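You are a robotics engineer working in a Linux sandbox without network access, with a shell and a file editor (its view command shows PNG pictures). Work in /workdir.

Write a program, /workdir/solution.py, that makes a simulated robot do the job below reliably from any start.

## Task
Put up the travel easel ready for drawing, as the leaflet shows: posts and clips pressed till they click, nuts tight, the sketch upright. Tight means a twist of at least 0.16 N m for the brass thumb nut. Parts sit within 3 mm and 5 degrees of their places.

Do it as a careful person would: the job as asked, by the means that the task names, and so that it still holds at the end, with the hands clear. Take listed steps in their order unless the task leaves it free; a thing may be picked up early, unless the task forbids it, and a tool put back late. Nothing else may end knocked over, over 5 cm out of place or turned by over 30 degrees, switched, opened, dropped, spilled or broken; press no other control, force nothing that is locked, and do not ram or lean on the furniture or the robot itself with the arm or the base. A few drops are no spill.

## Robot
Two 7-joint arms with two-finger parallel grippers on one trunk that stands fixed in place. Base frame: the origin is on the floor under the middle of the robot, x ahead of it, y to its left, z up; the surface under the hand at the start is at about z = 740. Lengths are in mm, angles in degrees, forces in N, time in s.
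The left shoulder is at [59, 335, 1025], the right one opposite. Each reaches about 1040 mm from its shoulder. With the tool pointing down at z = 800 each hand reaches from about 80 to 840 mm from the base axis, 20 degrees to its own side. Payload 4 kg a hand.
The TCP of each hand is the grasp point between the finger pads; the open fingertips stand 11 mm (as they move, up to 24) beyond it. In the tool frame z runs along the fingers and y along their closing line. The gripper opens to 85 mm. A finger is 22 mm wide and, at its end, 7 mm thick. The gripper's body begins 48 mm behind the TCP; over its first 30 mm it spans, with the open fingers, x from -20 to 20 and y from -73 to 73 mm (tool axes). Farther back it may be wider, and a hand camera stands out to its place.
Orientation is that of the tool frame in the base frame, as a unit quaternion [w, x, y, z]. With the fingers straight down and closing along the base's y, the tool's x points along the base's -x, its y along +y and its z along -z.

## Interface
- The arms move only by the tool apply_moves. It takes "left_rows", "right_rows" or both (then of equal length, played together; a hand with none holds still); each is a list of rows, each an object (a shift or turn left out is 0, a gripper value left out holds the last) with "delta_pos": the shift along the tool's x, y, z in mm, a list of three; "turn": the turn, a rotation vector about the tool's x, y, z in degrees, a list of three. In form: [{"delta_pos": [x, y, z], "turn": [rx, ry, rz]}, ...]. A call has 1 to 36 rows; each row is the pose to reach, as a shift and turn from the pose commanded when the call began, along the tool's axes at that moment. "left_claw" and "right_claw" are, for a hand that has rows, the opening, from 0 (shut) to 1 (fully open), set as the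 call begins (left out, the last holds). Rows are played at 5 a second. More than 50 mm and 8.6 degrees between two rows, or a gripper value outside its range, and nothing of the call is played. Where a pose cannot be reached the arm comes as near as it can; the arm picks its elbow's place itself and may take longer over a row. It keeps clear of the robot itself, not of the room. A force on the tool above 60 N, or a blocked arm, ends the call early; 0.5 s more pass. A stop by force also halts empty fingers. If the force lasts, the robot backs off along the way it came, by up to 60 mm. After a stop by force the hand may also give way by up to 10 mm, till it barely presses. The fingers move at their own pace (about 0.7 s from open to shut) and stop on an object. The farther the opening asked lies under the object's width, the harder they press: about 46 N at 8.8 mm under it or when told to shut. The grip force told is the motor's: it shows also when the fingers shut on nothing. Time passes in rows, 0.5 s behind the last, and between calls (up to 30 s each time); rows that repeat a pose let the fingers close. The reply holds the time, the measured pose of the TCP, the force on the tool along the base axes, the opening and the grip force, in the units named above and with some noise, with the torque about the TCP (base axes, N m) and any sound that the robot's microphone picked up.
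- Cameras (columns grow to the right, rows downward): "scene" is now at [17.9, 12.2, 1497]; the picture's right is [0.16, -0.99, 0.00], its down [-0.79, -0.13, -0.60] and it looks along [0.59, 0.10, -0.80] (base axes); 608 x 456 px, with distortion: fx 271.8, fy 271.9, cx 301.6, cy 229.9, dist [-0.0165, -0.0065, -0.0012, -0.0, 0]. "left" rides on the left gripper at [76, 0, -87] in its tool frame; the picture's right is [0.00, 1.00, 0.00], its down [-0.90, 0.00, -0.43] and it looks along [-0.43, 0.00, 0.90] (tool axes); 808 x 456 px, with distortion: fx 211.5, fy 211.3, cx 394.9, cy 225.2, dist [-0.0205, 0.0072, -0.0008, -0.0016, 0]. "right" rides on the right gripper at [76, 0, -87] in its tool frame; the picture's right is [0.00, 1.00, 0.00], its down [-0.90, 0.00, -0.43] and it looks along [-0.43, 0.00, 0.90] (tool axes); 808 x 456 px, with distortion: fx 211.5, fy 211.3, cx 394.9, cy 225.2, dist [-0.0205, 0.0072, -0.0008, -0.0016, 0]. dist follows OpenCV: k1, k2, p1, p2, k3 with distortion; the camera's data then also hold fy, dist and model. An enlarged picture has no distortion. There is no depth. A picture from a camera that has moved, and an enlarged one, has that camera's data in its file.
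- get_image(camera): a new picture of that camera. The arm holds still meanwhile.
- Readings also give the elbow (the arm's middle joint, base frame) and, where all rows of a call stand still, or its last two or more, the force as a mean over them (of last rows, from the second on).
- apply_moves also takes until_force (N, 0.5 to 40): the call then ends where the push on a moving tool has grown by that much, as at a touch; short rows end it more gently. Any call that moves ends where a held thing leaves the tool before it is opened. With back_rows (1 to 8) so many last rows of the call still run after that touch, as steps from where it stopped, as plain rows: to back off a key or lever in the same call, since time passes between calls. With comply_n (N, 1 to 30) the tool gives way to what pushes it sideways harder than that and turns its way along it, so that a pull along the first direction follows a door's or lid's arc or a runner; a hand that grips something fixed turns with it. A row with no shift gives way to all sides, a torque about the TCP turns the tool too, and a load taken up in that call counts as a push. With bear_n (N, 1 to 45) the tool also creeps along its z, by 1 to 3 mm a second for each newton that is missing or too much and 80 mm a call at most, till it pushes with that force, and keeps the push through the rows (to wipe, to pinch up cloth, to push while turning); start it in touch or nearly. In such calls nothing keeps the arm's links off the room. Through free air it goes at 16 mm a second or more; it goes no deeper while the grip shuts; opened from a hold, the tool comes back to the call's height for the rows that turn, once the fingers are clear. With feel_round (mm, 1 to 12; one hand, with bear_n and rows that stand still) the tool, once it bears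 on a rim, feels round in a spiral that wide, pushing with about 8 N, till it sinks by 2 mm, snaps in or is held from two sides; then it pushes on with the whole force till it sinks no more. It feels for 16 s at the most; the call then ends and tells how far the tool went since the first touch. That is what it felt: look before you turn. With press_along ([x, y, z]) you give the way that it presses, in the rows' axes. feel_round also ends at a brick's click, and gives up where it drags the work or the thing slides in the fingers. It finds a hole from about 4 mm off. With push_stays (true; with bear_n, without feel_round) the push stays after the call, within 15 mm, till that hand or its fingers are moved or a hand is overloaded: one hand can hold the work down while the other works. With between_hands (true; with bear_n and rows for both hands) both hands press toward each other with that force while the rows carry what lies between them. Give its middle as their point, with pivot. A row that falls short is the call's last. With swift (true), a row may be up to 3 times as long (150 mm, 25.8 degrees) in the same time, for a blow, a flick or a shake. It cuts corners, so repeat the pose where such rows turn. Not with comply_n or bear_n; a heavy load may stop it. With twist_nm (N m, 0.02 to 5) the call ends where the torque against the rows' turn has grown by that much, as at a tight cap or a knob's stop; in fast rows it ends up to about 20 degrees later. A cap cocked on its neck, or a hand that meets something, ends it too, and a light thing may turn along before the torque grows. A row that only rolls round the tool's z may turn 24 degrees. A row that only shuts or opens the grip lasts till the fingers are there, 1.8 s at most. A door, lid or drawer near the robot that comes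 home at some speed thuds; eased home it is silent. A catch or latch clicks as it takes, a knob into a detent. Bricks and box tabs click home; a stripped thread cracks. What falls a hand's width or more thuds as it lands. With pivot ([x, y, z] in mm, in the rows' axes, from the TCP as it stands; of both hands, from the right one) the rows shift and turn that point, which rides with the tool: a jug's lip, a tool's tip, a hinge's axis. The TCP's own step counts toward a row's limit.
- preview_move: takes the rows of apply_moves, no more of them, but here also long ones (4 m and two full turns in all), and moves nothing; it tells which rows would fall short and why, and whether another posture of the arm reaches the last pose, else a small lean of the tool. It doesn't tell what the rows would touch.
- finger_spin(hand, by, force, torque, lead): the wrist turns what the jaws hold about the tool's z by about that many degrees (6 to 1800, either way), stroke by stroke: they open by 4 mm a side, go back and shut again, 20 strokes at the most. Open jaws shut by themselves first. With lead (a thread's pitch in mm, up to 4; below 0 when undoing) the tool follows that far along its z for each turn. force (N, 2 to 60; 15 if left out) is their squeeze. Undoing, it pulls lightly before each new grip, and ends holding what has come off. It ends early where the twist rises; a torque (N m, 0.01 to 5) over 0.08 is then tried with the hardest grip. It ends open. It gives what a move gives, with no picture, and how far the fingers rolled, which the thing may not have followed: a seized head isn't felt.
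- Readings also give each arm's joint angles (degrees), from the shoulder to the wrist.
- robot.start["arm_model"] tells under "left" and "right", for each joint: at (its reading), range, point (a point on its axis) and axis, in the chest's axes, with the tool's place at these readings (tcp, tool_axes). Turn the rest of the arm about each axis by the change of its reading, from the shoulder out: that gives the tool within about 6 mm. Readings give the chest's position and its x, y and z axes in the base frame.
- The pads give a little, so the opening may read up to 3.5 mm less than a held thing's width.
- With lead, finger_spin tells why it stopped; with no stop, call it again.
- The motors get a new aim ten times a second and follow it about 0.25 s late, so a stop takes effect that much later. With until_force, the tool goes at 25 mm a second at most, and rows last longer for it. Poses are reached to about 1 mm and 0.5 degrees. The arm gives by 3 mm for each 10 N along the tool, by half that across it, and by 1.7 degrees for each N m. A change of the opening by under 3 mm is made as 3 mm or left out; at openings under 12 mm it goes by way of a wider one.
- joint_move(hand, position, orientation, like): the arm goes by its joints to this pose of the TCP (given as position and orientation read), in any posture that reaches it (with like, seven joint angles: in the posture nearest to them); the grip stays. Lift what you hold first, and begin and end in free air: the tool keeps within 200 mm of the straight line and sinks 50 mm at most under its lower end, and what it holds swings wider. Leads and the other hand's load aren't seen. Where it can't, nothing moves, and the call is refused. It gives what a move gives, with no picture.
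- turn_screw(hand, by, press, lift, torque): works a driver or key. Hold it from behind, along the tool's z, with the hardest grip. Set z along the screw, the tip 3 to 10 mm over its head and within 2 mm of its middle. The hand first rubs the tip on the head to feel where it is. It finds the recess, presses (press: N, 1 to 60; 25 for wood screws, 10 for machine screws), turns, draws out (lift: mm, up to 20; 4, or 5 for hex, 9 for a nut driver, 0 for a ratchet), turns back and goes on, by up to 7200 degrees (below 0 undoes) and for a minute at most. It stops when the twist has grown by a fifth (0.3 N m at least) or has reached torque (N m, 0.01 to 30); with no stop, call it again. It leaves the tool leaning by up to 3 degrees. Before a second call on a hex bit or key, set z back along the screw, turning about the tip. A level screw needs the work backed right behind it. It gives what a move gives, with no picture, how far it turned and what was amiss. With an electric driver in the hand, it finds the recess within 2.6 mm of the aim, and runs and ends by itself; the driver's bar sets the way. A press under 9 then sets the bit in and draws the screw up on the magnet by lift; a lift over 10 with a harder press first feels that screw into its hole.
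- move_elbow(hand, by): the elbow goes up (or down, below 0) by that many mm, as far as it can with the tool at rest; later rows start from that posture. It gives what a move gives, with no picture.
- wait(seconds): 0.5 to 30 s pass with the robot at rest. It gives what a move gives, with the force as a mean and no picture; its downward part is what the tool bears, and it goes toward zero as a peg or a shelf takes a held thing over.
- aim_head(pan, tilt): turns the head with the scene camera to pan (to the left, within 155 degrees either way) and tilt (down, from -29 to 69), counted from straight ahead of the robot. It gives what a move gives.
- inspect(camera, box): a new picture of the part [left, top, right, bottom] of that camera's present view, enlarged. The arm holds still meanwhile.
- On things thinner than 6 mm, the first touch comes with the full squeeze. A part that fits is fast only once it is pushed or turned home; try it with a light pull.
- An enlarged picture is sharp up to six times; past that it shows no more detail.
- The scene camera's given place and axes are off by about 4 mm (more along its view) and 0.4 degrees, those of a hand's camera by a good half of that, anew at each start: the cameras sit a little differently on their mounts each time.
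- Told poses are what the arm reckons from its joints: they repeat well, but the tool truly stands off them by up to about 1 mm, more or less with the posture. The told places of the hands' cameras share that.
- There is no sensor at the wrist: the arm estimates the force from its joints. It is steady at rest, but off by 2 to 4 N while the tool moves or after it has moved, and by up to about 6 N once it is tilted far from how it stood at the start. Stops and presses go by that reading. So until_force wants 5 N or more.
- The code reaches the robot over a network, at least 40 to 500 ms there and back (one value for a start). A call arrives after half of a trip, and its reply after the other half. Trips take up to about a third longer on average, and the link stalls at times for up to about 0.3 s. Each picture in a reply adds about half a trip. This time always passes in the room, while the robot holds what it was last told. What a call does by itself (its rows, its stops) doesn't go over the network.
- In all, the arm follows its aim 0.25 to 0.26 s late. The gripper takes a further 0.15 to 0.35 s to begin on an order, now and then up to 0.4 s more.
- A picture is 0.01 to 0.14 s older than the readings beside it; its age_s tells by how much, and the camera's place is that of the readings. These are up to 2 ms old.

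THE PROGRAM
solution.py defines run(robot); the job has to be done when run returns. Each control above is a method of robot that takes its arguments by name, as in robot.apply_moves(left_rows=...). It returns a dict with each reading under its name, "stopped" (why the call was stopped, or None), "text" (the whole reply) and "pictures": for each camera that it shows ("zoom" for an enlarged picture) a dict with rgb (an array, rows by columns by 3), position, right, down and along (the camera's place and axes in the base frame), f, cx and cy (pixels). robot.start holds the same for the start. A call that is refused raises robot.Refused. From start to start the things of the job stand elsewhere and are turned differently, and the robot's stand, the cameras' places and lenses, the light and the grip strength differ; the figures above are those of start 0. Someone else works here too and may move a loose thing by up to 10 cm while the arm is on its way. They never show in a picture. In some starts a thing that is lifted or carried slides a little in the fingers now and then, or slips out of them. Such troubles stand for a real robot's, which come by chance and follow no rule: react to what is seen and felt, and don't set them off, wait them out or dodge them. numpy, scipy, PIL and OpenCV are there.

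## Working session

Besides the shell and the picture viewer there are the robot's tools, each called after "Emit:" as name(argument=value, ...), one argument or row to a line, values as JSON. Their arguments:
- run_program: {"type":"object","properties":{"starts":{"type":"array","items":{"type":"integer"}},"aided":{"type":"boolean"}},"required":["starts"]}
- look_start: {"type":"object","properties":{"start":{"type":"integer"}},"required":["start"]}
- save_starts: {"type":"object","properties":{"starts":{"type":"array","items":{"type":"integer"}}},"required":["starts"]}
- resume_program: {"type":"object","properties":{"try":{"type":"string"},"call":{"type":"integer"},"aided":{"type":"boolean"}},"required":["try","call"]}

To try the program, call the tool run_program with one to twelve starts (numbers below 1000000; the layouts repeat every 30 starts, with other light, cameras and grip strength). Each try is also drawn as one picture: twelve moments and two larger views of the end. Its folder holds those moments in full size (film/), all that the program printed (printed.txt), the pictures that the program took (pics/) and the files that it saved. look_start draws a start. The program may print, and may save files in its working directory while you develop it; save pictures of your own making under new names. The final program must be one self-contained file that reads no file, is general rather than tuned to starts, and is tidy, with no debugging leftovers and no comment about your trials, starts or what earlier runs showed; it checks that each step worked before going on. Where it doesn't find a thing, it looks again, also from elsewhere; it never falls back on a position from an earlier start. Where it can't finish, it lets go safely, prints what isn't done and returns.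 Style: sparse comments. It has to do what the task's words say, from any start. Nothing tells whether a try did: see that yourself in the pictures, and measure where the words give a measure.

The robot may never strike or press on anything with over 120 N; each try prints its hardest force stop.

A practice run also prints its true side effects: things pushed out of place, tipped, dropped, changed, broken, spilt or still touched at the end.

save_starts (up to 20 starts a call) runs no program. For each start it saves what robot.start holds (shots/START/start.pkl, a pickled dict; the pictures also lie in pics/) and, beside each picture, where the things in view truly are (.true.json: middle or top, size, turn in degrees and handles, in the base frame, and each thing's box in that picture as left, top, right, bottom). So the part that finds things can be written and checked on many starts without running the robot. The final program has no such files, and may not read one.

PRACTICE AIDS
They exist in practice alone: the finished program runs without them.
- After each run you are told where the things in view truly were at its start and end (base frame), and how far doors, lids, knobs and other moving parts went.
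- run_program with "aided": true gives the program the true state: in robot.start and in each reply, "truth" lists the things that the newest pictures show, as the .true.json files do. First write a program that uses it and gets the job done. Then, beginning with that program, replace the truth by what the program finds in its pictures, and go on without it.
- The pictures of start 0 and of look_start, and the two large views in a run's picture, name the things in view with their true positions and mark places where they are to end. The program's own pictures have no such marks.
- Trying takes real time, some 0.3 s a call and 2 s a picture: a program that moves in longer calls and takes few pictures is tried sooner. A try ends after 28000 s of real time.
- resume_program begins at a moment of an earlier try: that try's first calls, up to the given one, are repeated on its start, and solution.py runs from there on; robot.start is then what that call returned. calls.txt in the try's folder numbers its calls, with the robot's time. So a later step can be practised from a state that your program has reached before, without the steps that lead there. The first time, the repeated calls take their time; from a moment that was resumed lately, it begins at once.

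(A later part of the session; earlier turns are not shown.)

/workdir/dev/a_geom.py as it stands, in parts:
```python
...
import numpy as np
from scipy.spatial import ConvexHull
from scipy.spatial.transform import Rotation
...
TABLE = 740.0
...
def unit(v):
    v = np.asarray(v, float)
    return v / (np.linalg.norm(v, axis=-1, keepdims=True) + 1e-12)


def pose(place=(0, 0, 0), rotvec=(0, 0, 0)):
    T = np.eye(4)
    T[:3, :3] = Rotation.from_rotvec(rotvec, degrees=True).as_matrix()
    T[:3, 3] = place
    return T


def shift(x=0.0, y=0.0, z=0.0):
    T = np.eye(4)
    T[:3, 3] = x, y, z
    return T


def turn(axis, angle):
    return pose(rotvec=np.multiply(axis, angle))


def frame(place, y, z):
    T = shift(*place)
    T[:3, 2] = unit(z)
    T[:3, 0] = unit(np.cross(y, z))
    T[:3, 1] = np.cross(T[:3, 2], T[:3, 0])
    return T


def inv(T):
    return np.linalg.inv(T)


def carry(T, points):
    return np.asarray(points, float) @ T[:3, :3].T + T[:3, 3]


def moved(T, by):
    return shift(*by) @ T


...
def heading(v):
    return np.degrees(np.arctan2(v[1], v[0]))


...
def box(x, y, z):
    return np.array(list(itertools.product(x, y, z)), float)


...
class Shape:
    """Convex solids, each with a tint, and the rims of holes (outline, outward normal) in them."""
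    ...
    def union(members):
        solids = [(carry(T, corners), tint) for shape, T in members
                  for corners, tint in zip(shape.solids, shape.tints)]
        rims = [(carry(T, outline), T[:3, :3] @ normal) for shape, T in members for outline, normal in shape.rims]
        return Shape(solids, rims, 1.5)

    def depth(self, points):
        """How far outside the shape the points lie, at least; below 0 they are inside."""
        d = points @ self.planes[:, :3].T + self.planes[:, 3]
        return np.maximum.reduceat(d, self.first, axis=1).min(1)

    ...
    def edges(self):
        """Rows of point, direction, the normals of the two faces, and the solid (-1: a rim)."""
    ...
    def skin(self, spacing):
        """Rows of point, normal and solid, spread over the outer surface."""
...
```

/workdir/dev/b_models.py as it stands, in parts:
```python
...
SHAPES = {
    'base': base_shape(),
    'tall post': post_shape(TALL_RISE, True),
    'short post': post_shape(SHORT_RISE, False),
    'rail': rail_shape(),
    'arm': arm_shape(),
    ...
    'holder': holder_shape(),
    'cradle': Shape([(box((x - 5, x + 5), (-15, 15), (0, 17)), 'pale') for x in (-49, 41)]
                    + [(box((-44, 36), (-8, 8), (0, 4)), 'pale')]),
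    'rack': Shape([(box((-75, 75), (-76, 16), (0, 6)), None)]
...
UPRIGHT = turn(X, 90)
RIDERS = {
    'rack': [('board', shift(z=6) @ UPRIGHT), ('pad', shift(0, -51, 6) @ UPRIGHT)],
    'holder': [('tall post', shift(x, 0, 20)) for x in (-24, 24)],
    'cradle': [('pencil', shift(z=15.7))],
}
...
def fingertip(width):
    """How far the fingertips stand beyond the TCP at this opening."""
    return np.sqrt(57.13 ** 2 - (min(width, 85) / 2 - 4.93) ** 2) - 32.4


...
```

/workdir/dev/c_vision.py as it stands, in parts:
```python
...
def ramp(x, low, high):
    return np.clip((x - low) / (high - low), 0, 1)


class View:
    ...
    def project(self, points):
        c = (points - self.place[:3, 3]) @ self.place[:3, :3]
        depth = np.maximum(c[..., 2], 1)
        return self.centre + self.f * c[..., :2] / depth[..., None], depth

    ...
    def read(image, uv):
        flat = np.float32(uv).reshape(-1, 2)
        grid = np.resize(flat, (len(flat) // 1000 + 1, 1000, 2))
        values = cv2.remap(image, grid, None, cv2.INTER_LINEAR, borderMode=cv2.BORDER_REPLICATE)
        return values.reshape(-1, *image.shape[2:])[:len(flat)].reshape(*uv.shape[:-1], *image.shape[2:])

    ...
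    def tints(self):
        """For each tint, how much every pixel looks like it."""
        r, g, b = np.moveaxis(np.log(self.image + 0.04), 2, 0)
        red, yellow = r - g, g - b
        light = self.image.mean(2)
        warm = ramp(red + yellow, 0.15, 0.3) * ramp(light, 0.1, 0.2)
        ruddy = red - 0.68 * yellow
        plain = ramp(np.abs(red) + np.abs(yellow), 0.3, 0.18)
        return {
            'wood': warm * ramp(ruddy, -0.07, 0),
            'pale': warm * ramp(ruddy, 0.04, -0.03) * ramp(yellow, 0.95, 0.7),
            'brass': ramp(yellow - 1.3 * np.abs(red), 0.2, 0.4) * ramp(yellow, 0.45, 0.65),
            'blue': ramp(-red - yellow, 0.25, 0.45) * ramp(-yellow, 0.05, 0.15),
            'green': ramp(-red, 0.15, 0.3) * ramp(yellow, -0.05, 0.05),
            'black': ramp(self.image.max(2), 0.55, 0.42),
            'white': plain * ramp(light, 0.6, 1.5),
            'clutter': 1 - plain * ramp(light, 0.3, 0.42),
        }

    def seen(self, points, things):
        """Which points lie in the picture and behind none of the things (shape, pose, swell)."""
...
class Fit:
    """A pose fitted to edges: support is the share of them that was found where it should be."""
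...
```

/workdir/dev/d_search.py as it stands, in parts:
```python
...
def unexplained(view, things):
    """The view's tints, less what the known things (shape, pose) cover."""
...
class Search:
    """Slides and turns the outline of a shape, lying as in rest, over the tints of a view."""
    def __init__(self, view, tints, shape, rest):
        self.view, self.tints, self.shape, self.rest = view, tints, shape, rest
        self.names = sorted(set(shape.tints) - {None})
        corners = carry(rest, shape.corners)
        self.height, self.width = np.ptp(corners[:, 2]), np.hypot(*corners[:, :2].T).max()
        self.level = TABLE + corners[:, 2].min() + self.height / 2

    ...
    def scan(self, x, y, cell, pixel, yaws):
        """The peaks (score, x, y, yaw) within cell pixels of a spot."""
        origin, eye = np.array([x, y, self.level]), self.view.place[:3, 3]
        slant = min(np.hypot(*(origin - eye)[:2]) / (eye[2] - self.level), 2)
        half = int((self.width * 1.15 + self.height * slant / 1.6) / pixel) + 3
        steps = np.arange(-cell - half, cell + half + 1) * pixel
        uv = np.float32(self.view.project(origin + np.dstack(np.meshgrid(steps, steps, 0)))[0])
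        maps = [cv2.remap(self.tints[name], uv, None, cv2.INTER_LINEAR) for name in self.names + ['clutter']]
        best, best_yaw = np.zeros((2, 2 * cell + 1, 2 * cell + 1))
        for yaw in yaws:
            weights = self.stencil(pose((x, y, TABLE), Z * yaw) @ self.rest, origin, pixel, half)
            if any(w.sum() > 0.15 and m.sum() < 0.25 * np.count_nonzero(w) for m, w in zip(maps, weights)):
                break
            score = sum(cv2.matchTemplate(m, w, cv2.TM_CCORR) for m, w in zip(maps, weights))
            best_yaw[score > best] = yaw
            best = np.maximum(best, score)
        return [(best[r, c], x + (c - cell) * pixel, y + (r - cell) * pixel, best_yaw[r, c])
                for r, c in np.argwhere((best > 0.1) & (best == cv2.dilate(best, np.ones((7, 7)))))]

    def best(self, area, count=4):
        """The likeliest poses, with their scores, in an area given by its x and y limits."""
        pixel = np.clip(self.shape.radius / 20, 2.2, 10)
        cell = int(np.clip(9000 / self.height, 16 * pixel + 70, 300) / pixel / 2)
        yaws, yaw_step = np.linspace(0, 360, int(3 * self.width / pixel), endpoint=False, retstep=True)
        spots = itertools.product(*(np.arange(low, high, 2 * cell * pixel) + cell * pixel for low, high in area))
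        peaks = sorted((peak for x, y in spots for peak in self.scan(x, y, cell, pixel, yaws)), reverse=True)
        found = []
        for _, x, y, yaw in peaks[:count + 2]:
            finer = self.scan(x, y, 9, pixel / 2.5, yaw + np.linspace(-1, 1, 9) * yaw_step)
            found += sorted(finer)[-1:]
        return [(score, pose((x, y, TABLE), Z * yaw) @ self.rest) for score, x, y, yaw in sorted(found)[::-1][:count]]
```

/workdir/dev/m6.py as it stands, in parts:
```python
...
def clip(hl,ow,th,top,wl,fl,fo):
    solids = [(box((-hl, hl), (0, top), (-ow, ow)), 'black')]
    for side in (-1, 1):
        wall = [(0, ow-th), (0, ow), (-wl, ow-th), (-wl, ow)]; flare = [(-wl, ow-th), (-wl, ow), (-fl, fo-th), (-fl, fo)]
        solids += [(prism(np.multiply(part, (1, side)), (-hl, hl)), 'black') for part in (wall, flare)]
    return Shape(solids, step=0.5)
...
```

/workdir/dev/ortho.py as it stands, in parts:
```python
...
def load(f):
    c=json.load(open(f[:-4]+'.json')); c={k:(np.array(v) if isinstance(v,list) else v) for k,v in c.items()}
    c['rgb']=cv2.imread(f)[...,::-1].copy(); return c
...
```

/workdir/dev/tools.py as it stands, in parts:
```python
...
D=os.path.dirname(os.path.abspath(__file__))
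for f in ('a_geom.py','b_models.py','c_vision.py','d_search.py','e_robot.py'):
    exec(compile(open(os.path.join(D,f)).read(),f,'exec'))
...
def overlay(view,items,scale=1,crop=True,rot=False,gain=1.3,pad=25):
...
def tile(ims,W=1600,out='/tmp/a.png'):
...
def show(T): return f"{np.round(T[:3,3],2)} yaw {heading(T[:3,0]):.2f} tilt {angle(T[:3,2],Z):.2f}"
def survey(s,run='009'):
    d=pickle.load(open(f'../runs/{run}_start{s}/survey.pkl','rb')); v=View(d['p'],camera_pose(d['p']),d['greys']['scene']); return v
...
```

View /tmp/a.png

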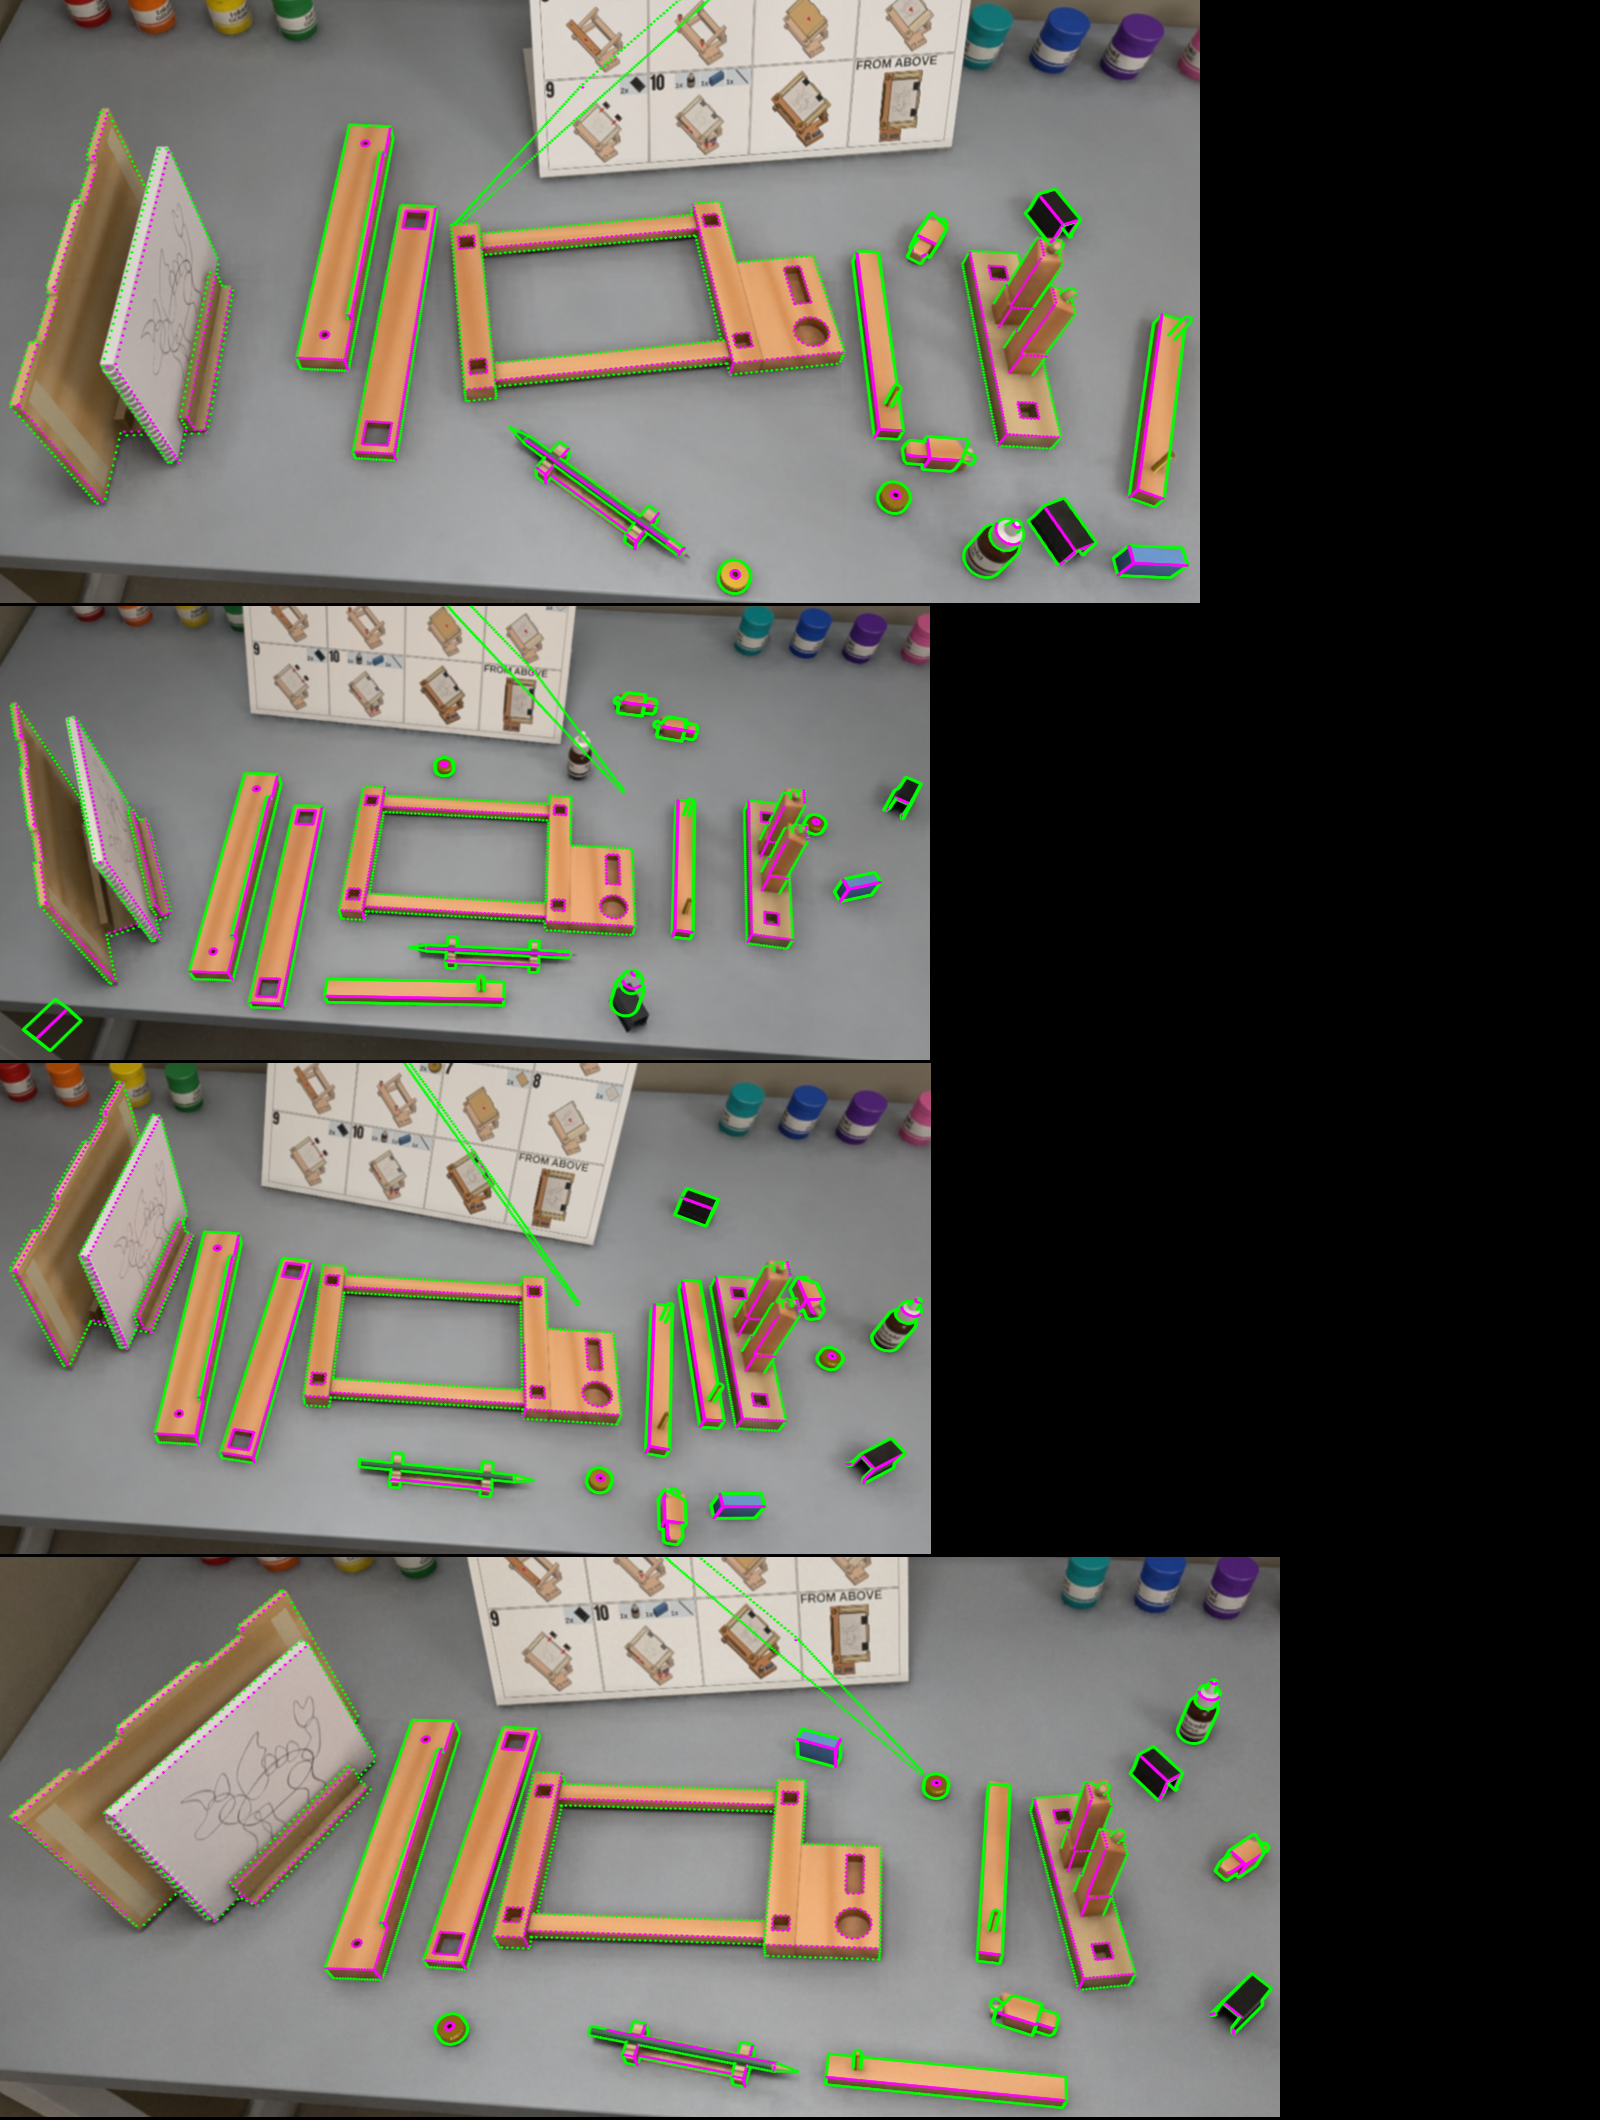

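```bash
cd /workdir/dev; python - <<'E'
s=open('c_vision.py').read()
s=s.replace("'clutter': 1 - plain * ramp(light, 0.3, 0.42),","'clutter': 1 - plain * ramp(light, 0.3, 0.42) * ramp(light, 1.5, 1.3),")
open('c_vision.py','w').write(s)
s=open('d_search.py').read()
s=s.replace('''    def best(self, area, count=4):
        """The likeliest poses, with their scores, in an area given by its x and y limits."""''','''    def best(self, area, headings=(0, 360), count=4):
        """The likeliest poses, with their scores, in an area given by its x and y limits."""''')
s=s.replace("""        yaws, yaw_step = np.linspace(0, 360, int(3 * self.width / pixel), endpoint=False, retstep=True)
""","""        yaw_step = 120 * pixel / self.width
        yaws = np.arange(*headings, yaw_step)
""")
open('d_search.py','w').write(s)
s=open('b_models.py').read()
s=s.replace("for x in (-49, 41)]\n                    + [(box((-44, 36)","for x in (-45, 45)]\n                    + [(box((-40, 40)").replace("('pencil', shift(z=15.7))","('pencil', shift(4, 0, 15.7))")
s+='''

# ---------------------------------------------------------------- how the parts are held

def yaws(count):
    return [turn(Z, 360 * k / count) for k in range(count)]


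class Grips:
    """Tool poses in a part's frame, each with the width between the pads and a cost."""

    def __init__(self, points, spans, bites, leans=60, toward=-Z):
        """spans: closing line and width; bites: how far the fingertips go past the point."""
        rows = []
        for point, (line, width), lean, bite, side in itertools.product(
                points, spans, range(-leans, leans + 1, 15), bites, (1, -1)):
            z = carry(turn(line, lean), toward)
            rows.append((frame(point + z * (bite - fingertip(width)), side * line, z), width, abs(lean),
                         0.15 * (bites[0] - bite) + 0.02 * np.linalg.norm(np.subtract(point, points[0]))))
        self.poses, self.widths, self.leans, self.costs = map(np.array, zip(*rows))


def round_spans(width):
    return [(T[:3, 0], width) for T in yaws(12)[:6]]


GRIPS = {
    'tall post': Grips([(0, 0, 64)], [(X, 20), (Y, 20)], (11, 6, 3), 135),
    'short post': Grips([(0, 0, 15)], [(X, 20), (Y, 20)], (9, 6, 3), 135),
    'rail': Grips([(x, 0, 6) for x in (0, -30, 30)], [(Y, 34)], (4.3, 2.6, 0.5), 45),
    'arm': Grips([(0, y, 7.5) for y in (0, -25, 25)], [(X, 20)], (5.5, 4, 2, 0), 45),
    'ledge': Grips([(x, -1, 9) for x in (0, -30, 30)], [(Y, 42)], (7, 5, 3), 45),
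    'nut': Grips([(0, 0, 8)], round_spans(23.6), (5.5, 2.5, 0.5), 45),
    'board': Grips([(0, 135, 3)], [(Z, 6)], (4,), 45, -Y),
    'pad': Grips([(0, 126, 4.5)], [(Z, 9)], (4,), 45, -Y),
    'clip': Grips([(0, -5, 0)], [(X, 40)], (7, 3, 0), 120, -Y),
    'eraser': Grips([(0, 0, 21)], [(X, 14), (Y, 40)], (5, 3, 0), 45),
    'bottle': Grips([(0, 0, 32)], round_spans(29), (7, 3), 60),
    'pencil': Grips([(x, 0, 0) for x in (0, -20, 20)], [(Y, 7)], (3, 1), 30),
}
# Turns that leave a part as it is, and turns that leave it much alike from afar.
SAME = {'rail': yaws(2), 'nut': yaws(12), 'bottle': yaws(12), 'eraser': yaws(2), 'clip': [np.eye(4), turn(Y, 180)]}
ALIKE = {'tall post': yaws(4), 'short post': yaws(4) + [turn(X, 180) @ T for T in yaws(4)],
         'arm': yaws(2), 'ledge': yaws(2), 'pencil': yaws(2), 'cradle': yaws(2)}
'''
open('b_models.py','w').write(s)
E
cat > f_table.py <<'E'


# ---------------------------------------------------------------- what is on the table

KIT = ('base', 'leaflet', 'rack', 'holder', 'cradle', 'ledge', 'rail', 'arm', 'arm', 'bottle', 'eraser',
       'nut', 'nut', 'short post', 'short post', 'clip', 'clip')
AREA = ((170, 900), (-660, 740))
LEVEL = (5, 5, 0.7, 0.2, 0.2, 5)


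class Thing:
    def __init__(self, kind, carrier=None, slot=None):
        self.kind, self.shape = kind, SHAPES[kind]
        self.carrier, self.slot = carrier, slot
        self.pose = None

    def corners(self, margin=0):
        return carry(self.pose, self.shape.corners + margin * unit(self.shape.corners - self.shape.middle))

    def cloud(self):
        return carry(self.pose, self.shape.skin(int(np.clip(self.shape.radius / 30, 3, 8)))[:, :3])


def best_fit(kind, shape, T, views, others, reach, give=LEVEL):
    """The best of the fits from T and from the poses that look much like it."""
    middle = shift(*shape.middle)
    fits = [Fit(shape, T @ middle @ alike @ inv(middle), views, others, give, reach=reach)
            for alike in ALIKE.get(kind, [np.eye(4)])]
    return max(fits, key=lambda fit: fit.score + 0.01 * (fit is fits[0]))


def usual_rest(kind):
    """How a part of this kind is laid out."""
    shape = SHAPES[kind]
    T = {'short post': turn(Y, 90), 'clip': UPRIGHT}.get(kind, np.eye(4))
    if kind == 'base':
        return T
    return moved(T, -Z * carry(T, shape.corners)[:, 2].min())


class Table:
    """The easel, the parts that are still loose and the things that they stand in."""

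    def __init__(self):
        self.things = []
        for kind in KIT:
            thing = Thing(kind)
            self.things += [thing] + [Thing(rider, thing, slot) for rider, slot in RIDERS.get(kind, ())]
        self.easel = self.things[0]
        self.members = [(self.easel.shape, np.eye(4))]
        self.seen_spots = []

    def known(self, *but):
        return [thing for thing in self.things if thing.pose is not None and thing not in but]

    def others(self, *but):
        return [(thing.shape, thing.pose) for thing in self.known(*but)]

    def attach(self, thing, place):
        self.things.remove(thing)
        self.members.append((thing.shape, place))
        self.easel.shape = Shape.union(self.members)

    def find(self, thing, view, area=AREA, any_way=False):
        """Looks for a thing, with what rides in it, among what the view leaves unexplained."""
        riders = [rider for rider in self.things if rider.carrier is thing and rider.pose is None]
        shape = thing.shape
        if riders:
            shape = Shape.union([(shape, np.eye(4))] + [(rider.shape, rider.slot) for rider in riders])
        others = self.others()
        tints = unexplained(view, others)
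        headings = (-130, -50) if thing.kind == 'leaflet' else (0, 360)
        rests = shape.rests if any_way else [usual_rest(thing.kind)]
        found = sorted((item for rest in rests for item in Search(view, tints, shape, rest).best(area, headings)),
                       key=lambda item: -item[0])
        best, merit = None, 0
        for score, T in found[:6]:
            if score > max(0.35, found[0][0] - 0.2):
                fit = best_fit(thing.kind, shape, T, [view], others, 3 + shape.radius / 40, (6, 6, 1.5, 0.3, 0.3, 6))
                if fit.support > 0.5 and fit.score > 0.42 and score + fit.score > merit:
                    best, merit = fit, score + fit.score
        if best:
            thing.pose, thing.carrier = best.pose, None
            self.seen_spots.append(carry(best.pose, shape.middle)[:2])
            for rider in riders:
                rider.pose = best.pose @ rider.slot
            for rider in riders:
                rider.pose = best_fit(rider.kind, rider.shape, rider.pose, [view], self.others(rider), 2).pose

    def review(self, view):
        """Forgets the things that the view shows to be gone."""
        for thing in self.known():
            others = self.others(thing)
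            if thing.kind not in GRIPS and thing is not self.easel:
                continue
            rows = thing.shape.edges[::10]
            if view.seen(carry(thing.pose, rows[:, :3]), [(shape, T, 1) for shape, T in others]).mean() > 0.6:
                fit = Fit(thing.shape, thing.pose, [view], others, LEVEL, reach=4)
                if fit.score < 0.35 or fit.support < 0.45:
                    thing.pose = None

    def find_lost(self, view, area=AREA):
        for any_way in (False, True):
            for thing in self.things:
                if thing.pose is None and (not any_way or thing.kind in GRIPS):
                    if thing.carrier is None or any_way:
                        self.find(thing, view, area, any_way)

    def free_spots(self, radius, count=10):
        """Spots with room round them between the things, spread over the table's middle."""
        cloud = cKDTree(np.vstack([thing.cloud() for thing in self.known()])[::5, :2])
        hull = ConvexHull(self.seen_spots).equations
        spots = box(range(260, 720, 15), range(-380, 400, 15), (TABLE,))
        spots = spots[(spots[:, :2] @ hull[:, :2].T + hull[:, 2]).max(1) < 0]
        room = cloud.query(spots[:, :2])[0]
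        merit = np.minimum(room, radius + 50) - 0.1 * np.hypot(spots[:, 0] - 450, spots[:, 1])
        chosen = []
        for k in np.argsort(-merit):
            if room[k] > 25 and len(chosen) < count and all(np.linalg.norm(spots[k] - spot) > 70 for spot in chosen):
                chosen.append(spots[k])
        return chosen


def gap(shape, T, cloud):
    """The least distance, up to 40 mm, from a shape at T to a cloud of points."""
    points = carry(inv(T), cloud)
    points = points[((points > shape.corners.min(0) - 40) & (points < shape.corners.max(0) + 40)).all(1)]
    return min(shape.depth(points).min(), 40) if len(points) else 40


def headroom(shape, T):
    """How far the shape's lowest corner stands over the table."""
    return (T[..., 2, :3] @ shape.corners.T).min(-1) + T[..., 2, 3] - TABLE
E
sed -i 's/from scipy.spatial import ConvexHull/from scipy.spatial import ConvexHull, cKDTree/' a_geom.py
sed -i "s/'e_robot.py'):/'e_robot.py','f_table.py','g_plan.py','h_job.py'):/" tools.py; touch g_plan.py h_job.py
cat > t2.py <<'E'
from tools import *
import time
def truth(s):
    return json.load(open(f'../shots/{s%30}/pics/000_scene.true.json'))['things']
ims=[]
for s in map(int,sys.argv[1:]):
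    v=survey(s); t=Table(); t0=time.time(); t.find_lost(v)
    print(s,round(time.time()-t0),[x.kind for x in t.things if x.pose is None])
    out=[]
    for tr in truth(s):
        c=[x for x in t.known() if all(w in tr['name'] for w in x.kind.split()) and x.kind not in ('rack',)]
        if not c: continue
        x=min(c,key=lambda x:np.linalg.norm(carry(x.pose,x.shape.middle)-tr['centre']))
        out.append(f"{x.kind} {np.int32(carry(x.pose,x.shape.middle)-tr['centre'])} {int((heading(x.pose[:3,0])-tr['yaw']+180)%360-180)}")
    print('   ',', '.join(out))
    pickle.dump([(x.kind,x.pose) for x in t.things],open(f'/tmp/things{s}.pkl','wb'))
    ims.append(overlay(v,t.others(),1,gain=1.1,pad=10)[-420:])
tile(ims)
for k in GRIPS: print(k,len(GRIPS[k].poses),[np.round(r[2,:3],1).tolist() for r in SHAPES[k].rests])
E
python t2.py 1 9 11 18 24 27
```

```text
1 25 []
    base [ 0 -7  2] 0, rail [ 0 -6 -1] 0, arm [ 1 -7  0] 0, arm [ 1 -7  1] 0, ledge [ 1 -5 -1] 0, board [ 0 -5 -2] 0, pad [ 2 -4 -2] 0, pencil [ 0 -6  0] 0, eraser [ 1 -8 -1] 88, bottle [ 0 -6  0] -7, short post [ 0 -6 -1] -141, short post [ 2 -8 -1] -167, tall post [ 0 -7  0] -1, tall post [ 1 -6  0] 0, nut [ 0 -6  0] -77, nut [ 0 -6  0] 157
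9 23 ['leaflet']
    base [-2  7 -3] 0, rail [-4  6 -1] 0, arm [-2  8 -2] 0, arm [-1  9 -3] 0, ledge [-2  7 -3] 0, board [-2  8 -2] 0, pad [-1  8 -4] 0, pencil [-4  5 -1] 0, eraser [-2  9  0] -87, bottle [-2  8  0] 88, short post [-2  8 -1] 109, short post [-5 10 -1] 104, tall post [-2  8 -4] 0, tall post [-2  8 -4] -2, nut [-3  6  0] -23, nut [-3  7  0] -45
11 22 ['leaflet']
    base [0 2 0] 0, rail [0 1 0] 0, arm [ 0  2 -1] 0, arm [-1  2  0] 0, ledge [ 1  3 -1] 0, board [ 1  3 -1] 0, pad [ 3  4 -2] 0, pencil [-1  2  0] 0, eraser [-2  4  0] 93, bottle [0 2 0] -141, short post [0 1 0] 178, short post [0 2 0] 177, tall post [-2  2 -1] -1, tall post [-2  2 -1] -2, nut [-3  3  0] -80, nut [0 1 0] 57
18 24 ['leaflet']
    base [-2  5 -1] 0, rail [-3  4 -1] 0, arm [-2  6 -1] 0, arm [-3  6 -1] 0, ledge [-2  5 -2] 0, board [-2  5 -2] 0, pad [ 0  5 -3] 0, pencil [-3 10  0] 0, eraser [-3  5  0] 93, bottle [-5  8  0] -114, short post [-3  5 -1] -176, short post [-4  7 -1] -22, tall post [-3  5 -2] -3, tall post [-3  5 -2] -2, nut [-3  6  0] -40, nut [-5  7  0] 67
24 27 ['leaflet', 'cradle', 'pencil']
    base [1 4 0] 0, rail [2 3 0] 0, arm [ 0  3 -1] 0, arm [ 0  3 -1] 0, ledge [ 3  4 -1] 0, board [ 4  5 -1] 0, pad [ 7  5 -3] 0, eraser [-1  6  0] -88, bottle [-1  5  0] -29, short post [ 1  4 -1] -113, short post [ 1  3 -1] -141, tall post [ 0  4 -3] 3, tall post [ 1  3 -3] 0, nut [0 4 0] -93, nut [0 3 0] 173
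27 24 []
    base [ 4 -4  6] 0, rail [ 8 -1  0] 0, arm [ 3 -4  2] 0, arm [ 6 -6 -1] 0, ledge [ 9 -1  1] 0, board [ 8 -2  4] 0, pad [11 -1  2] 0, pencil [ 5 -2  0] 0, eraser [ 9 -5 -1] -89, bottle [ 8 -9  0] 171, short post [ 5 -5 -1] -164, short post [ 5 -8  0] 121, tall post [ 3 -6  2] -1, tall post [ 4 -5  2] -1, nut [ 8 -6  0] -106, nut [7 0 0] 22
tall post 228 [[-1.0, 0.0, -0.0], [1.0, 0.0, -0.0], [0.0, 1.0, 0.0], [0.0, -1.0, 0.0], [0.0, 0.0, 1.0]]
short post 228 [[0.0, 1.0, 0.0], [1.0, 0.0, 0.0], [0.0, -1.0, 0.0], [-1.0, 0.0, 0.0], [0.0, 0.0, 1.0]]
rail 126 [[0.0, 0.0, 1.0], [0.0, 1.0, 0.0], [-1.0, 0.0, 0.0], [1.0, 0.0, 0.0], [0.0, -1.0, 0.0], [0.0, 0.0, -1.0]]
arm 168 [[0.0, -0.2, -1.0], [0.0, 0.0, 1.0], [0.0, 1.0, 0.0], [-1.0, 0.0, 0.0], [1.0, 0.0, 0.0], [0.0, -1.0, 0.0]]
ledge 126 [[0.0, 0.0, 1.0], [0.0, 1.0, 0.0], [-1.0, 0.0, 0.0], [1.0, 0.0, 0.0], [0.0, -1.0, 0.0], [0.0, -0.2, -1.0]]
nut 252 [[1.0, 0.2, 0.0], [-0.9, 0.5, 0.0], [-1.0, -0.2, 0.0], [-0.2, 1.0, 0.0], [0.5, 0.9, 0.0], [0.9, -0.5, 0.0], [-0.2, -1.0, 0.0], [-0.7, -0.7, 0.0], [0.5, -0.9, 0.0], [0.0, 0.0, -1.0], [0.0, 0.0, 1.0]]
board 14 [[0.0, 0.0, 1.0], [0.0, 1.0, 0.0], [0.0, -1.0, 0.0], [0.0, 0.0, -1.0]]
pad 14 [[0.0, 0.0, 1.0], [0.0, 1.0, 0.0], [-1.0, 0.0, 0.0], [1.0, 0.0, 0.0], [0.0, -1.0, 0.0], [0.0, 0.0, -1.0]]
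clip 102 [[0.0, -0.1, -1.0], [1.0, 0.0, 0.0], [0.0, 1.0, 0.0], [0.0, -0.1, 1.0], [-1.0, 0.0, 0.0], [0.0, -1.0, 0.0]]
eraser 84 [[0.0, 0.0, 1.0], [0.0, 1.0, 0.0], [-1.0, 0.0, 0.0], [1.0, 0.0, 0.0], [0.0, -1.0, 0.0], [0.0, 0.0, -1.0]]
bottle 216 [[0.9, 0.5, 0.0], [0.7, -0.7, 0.0], [-0.9, 0.5, 0.0], [0.2, 1.0, 0.0], [-0.7, -0.7, 0.0], [-0.2, -1.0, 0.0], [-1.0, -0.2, 0.0], [1.0, -0.2, 0.0], [-0.5, 0.9, 0.0], [0.0, 0.0, -1.0], [0.0, 0.0, 1.0]]
pencil 60 [[0.0, -0.9, 0.5], [0.0, 0.0, -1.0], [0.0, -0.9, -0.5], [0.0, 0.0, 1.0], [0.0, 0.9, 0.5], [0.0, 0.9, -0.5], [1.0, 0.0, 0.0]]
```

```bash
cd /workdir/dev; cat > t3.py <<'E'
from tools import *
ims=[]
for s in (9,11,18,24):
    v=survey(s); th=[(SHAPES[k],T) for k,T in pickle.load(open(f'/tmp/things{s}.pkl','rb')) if T is not None and k=='base']
    sh=SHAPES['leaflet']
    c=Search(v,unexplained(v,th),sh,np.eye(4)).best(AREA,(-130,-50))
    for sc,T in c[:3]:
        f=Fit(sh,T,[v],th,(6,6,1.5,.3,.3,6),reach=9.4); print(s,round(sc,2),show(T),show(f.pose),round(f.support,2),round(f.tint,2))
    ims.append(overlay(v,[(sh,c[0][1])],.7,gain=1.1,pad=40))
sh=Shape.union([(SHAPES['cradle'],np.eye(4)),(SHAPES['pencil'],RIDERS['cradle'][0][1])])
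for sc,T in Search(v,unexplained(v,th),sh,np.eye(4)).best(AREA)[:2]:
    f=best_fit('cradle',sh,T,[v],th,5,(6,6,1.5,.3,.3,6)); print(round(sc,2),show(f.pose),f.support,f.tint); ims.append(overlay(v,[(sh,f.pose)],3,gain=1.1,pad=20))
tile(ims)
E
python t3.py
```

```text
9 0.57 [ 700. -136.  740.] yaw -85.83 tilt 0.00 [ 693.8  -142.64  738.76] yaw -80.53 tilt 0.08 0.31 0.77
9 0.47 [ 622. -174.  740.] yaw -56.76 tilt 0.00 [ 621.33 -174.58  740.09] yaw -56.96 tilt 0.02 0.12 0.71
9 0.46 [646. -88. 740.] yaw -107.91 tilt 0.00 [645.07 -82.87 739.19] yaw -108.78 tilt 0.04 0.11 0.71
11 0.62 [740. 182. 740.] yaw -98.61 tilt 0.00 [739.83 184.96 740.17] yaw -99.74 tilt 0.05 0.31 0.76
11 0.53 [670. 208. 740.] yaw -116.05 tilt 0.00 [669.67 207.47 741.01] yaw -115.18 tilt 0.25 0.17 0.68
11 0.52 [634. 208. 740.] yaw -116.05 tilt 0.00 [637.94 210.83 740.3 ] yaw -117.04 tilt 0.02 0.14 0.66
18 0.57 [744.  12. 740.] yaw -100.94 tilt 0.00 [754.65  20.02 734.29] yaw -101.63 tilt 0.84 0.54 0.76
18 0.56 [712.  46. 740.] yaw -116.05 tilt 0.00 [712.77  45.67 739.68] yaw -115.31 tilt 0.12 0.18 0.72
18 0.52 [646.  72. 740.] yaw -125.35 tilt 0.00 [648.41  70.9  739.77] yaw -125.27 tilt 0.10 0.12 0.68
24 0.52 [554.  52. 740.] yaw -111.40 tilt 0.00 [553.76  58.35 740.77] yaw -112.07 tilt 0.11 0.11 0.74
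24 0.52 [544. -58. 740.] yaw -57.93 tilt 0.00 [546.26 -59.13 740.02] yaw -58.32 tilt 0.08 0.12 0.71
24 0.52 [596. -22. 740.] yaw -74.20 tilt 0.00 [596.34 -23.91 739.45] yaw -74.15 tilt 0.03 0.15 0.76
0.61 [268.72  49.98 739.47] yaw -104.52 tilt 0.07 0.6910769793380875 0.5998704433441162
```

View /tmp/a.png

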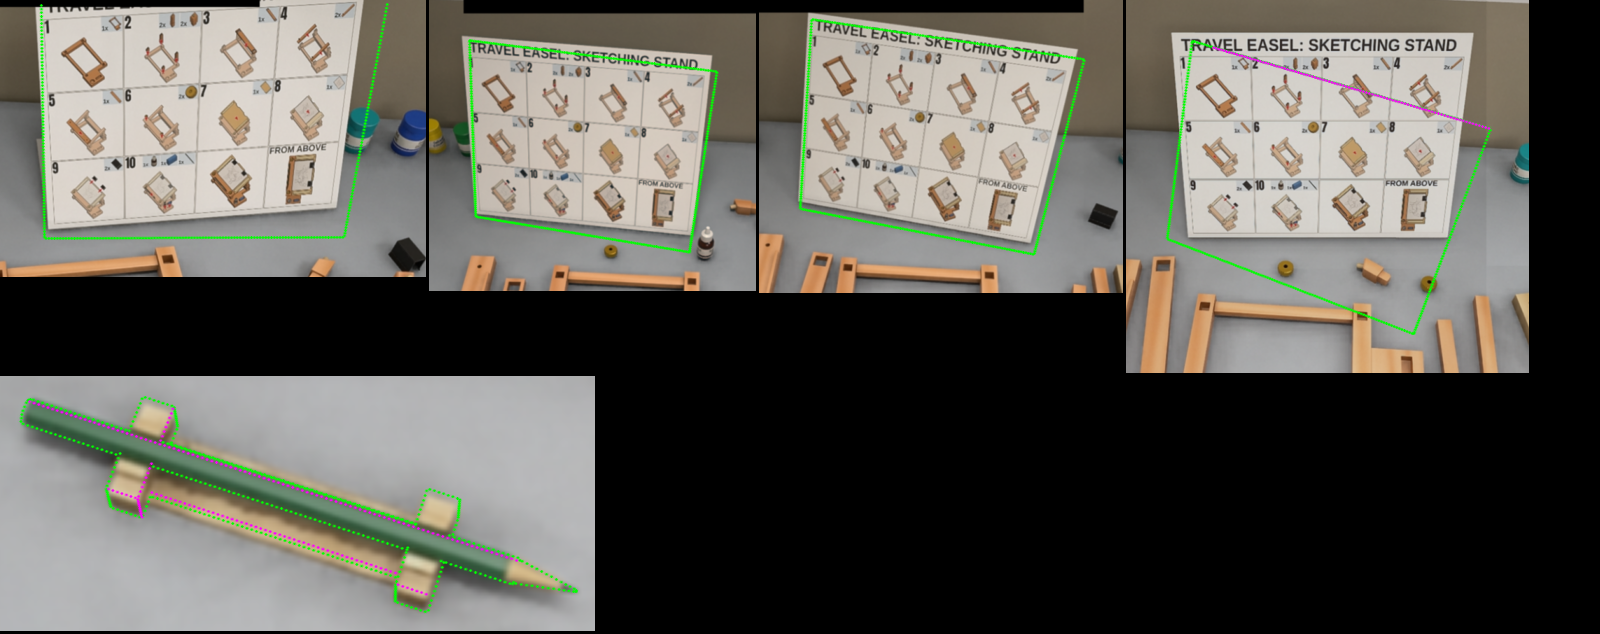

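```bash
cd /workdir/dev; python - <<'E'
s=open('d_search.py').read()
s=s.replace("""        self.names = sorted(set(shape.tints) - {None})
""","""        self.names = sorted(set(shape.tints) - {None})
        self.foreign = 'white' if self.names == ['white'] else 'clutter'
""").replace("self.names + ['clutter']]","self.names + [self.foreign]]")
open('d_search.py','w').write(s)
s=open('b_models.py').read()
s=s.replace("box((-40, 40), (-8, 8), (0, 4))","box((-40, 40), (-15, 15), (0, 3))")
open('b_models.py','w').write(s)
E
python t3.py | cut -c1-150; python - <<'E'
from tools import *
for s in (24,11,1,27):
    v=survey(s); th=pickle.load(open(f'/tmp/things{s}.pkl','rb'))
    if s==24: th.append(('pencil',pose((268.7,50,739.5),Z*-104.5)@RIDERS['cradle'][0][1])); th.append(('cradle',pose((268.7,50,739.5),Z*-104.5)))
    out=[]
    for k,T in th:
        if T is None or k not in ('base','holder','pencil','cradle','board','eraser'): continue
        sh=SHAPES[k]; r=sh.skin(3); r=r[r[:,6]==0]; P=carry(T,r[:,:3]); ok=v.seen(P,[(sh,T,-.15)]+[(SHAPES[a],b,.5) for a,b in th if b is not None and a!=k]); c=np.log(v.read(v.image,v.project(P[ok])[0])+.04)
        red,ye=c[:,0]-c[:,1],c[:,1]-c[:,2]; out.append(f'{k} red {np.median(red):.2f} yel {np.median(ye):.2f} ruddy {np.percentile(red-.68*ye,[20,50,80])}')
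    print(s,'; '.join(out))
E
```

```text
9 0.65 [ 716. -136.  740.] yaw -78.85 tilt 0.00 [ 734.58 -137.3   736.85] yaw -79.64 tilt 0.68 0.85 0.79
9 0.46 [ 752. -208.  740.] yaw -60.25 tilt 0.00 [ 750.91 -205.99  740.08] yaw -60.10 tilt 0.16 0.17 0.79
9 0.46 [ 646. -132.  740.] yaw -86.99 tilt 0.00 [ 648.34 -139.81  740.38] yaw -84.39 tilt 0.04 0.15 0.72
11 0.67 [770. 180. 740.] yaw -92.80 tilt 0.00 [761.39 180.25 743.86] yaw -93.28 tilt 0.47 1.0 0.74
11 0.51 [794. 168. 740.] yaw -83.50 tilt 0.00 [789.63 170.65 739.32] yaw -86.30 tilt 0.01 0.29 0.72
11 0.47 [810. 244. 740.] yaw -106.75 tilt 0.00 [810.86 247.23 739.62] yaw -107.53 tilt 0.04 0.21 0.69
18 0.69 [768.  16. 740.] yaw -99.78 tilt 0.00 [765.8   17.27 740.33] yaw -99.70 tilt 0.24 1.0 0.76
18 0.57 [760.   0. 740.] yaw -92.80 tilt 0.00 [765.8   17.26 740.33] yaw -99.69 tilt 0.24 1.0 0.76
18 0.5 [784.  70. 740.] yaw -102.10 tilt 0.00 [775.64  71.84 740.16] yaw -99.88 tilt 0.10 0.6 0.65
24 0.66 [656.   4. 740.] yaw -85.83 tilt 0.00 [648.49   5.07 743.04] yaw -86.08 tilt 0.13 1.0 0.8
24 0.66 [656.   4. 740.] yaw -85.83 tilt 0.00 [648.49   5.07 743.04] yaw -86.08 tilt 0.13 1.0 0.8
24 0.54 [638.  20. 740.] yaw -92.80 tilt 0.00 [643.71  11.34 739.57] yaw -88.98 tilt 0.09 0.34 0.78
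0.53 [268.78  49.81 739.37] yaw -104.55 tilt 0.08 0.6378969188730802 0.519871175289154
24 base red 0.27 yel 0.29 ruddy [0.04 0.07 0.11]; board red 0.20 yel 0.34 ruddy [-0.05 -0.04 -0.02]; holder red 0.16 yel 0.29 ruddy [-0.05 -0.03 -0.01]; eraser red -0.30 yel -0.26 ruddy [-0.14 -0.13 -0.04]; pencil red -0.24 yel 0.24 ruddy [-0.52 -0.37 -0.22]; cradle red 0.09 yel 0.20 ruddy [-0.05 -0.03 -0.01]
11 base red 0.34 yel 0.34 ruddy [0.09 0.1  0.12]; board red 0.23 yel 0.41 ruddy [-0.09 -0.05 -0.03]; holder red 0.17 yel 0.29 ruddy [-0.04 -0.02 -0.01]; cradle red 0.10 yel 0.20 ruddy [-0.04 -0.    0.  ]; pencil red -0.28 yel 0.26 ruddy [-0.6  -0.52 -0.25]; eraser red -0.33 yel -0.28 ruddy [-0.2  -0.14 -0.04]
1 base red 0.35 yel 0.36 ruddy [0.08 0.1  0.12]; board red 0.23 yel 0.39 ruddy [-0.07 -0.05 -0.03]; holder red 0.14 yel 0.21 ruddy [-0.04 -0.01 -0.  ]; cradle red 0.12 yel 0.23 ruddy [-0.05 -0.02  0.01]; pencil red -0.24 yel 0.30 ruddy [-0.7  -0.52 -0.27]; eraser red -0.34 yel -0.28 ruddy [-0.22 -0.14 -0.03]
27 base red 0.36 yel 0.37 ruddy [0.08 0.09 0.12]; board red 0.22 yel 0.36 ruddy [-0.06 -0.04 -0.01]; holder red 0.18 yel 0.31 ruddy [-0.03 -0.02 -0.  ]; cradle red 0.13 yel 0.23 ruddy [-0.04 -0.02  0.  ]; pencil red -0.28 yel 0.26 ruddy [-0.63 -0.47 -0.25]; eraser red -0.31 yel -0.27 ruddy [-0.15 -0.12 -0.02]
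```

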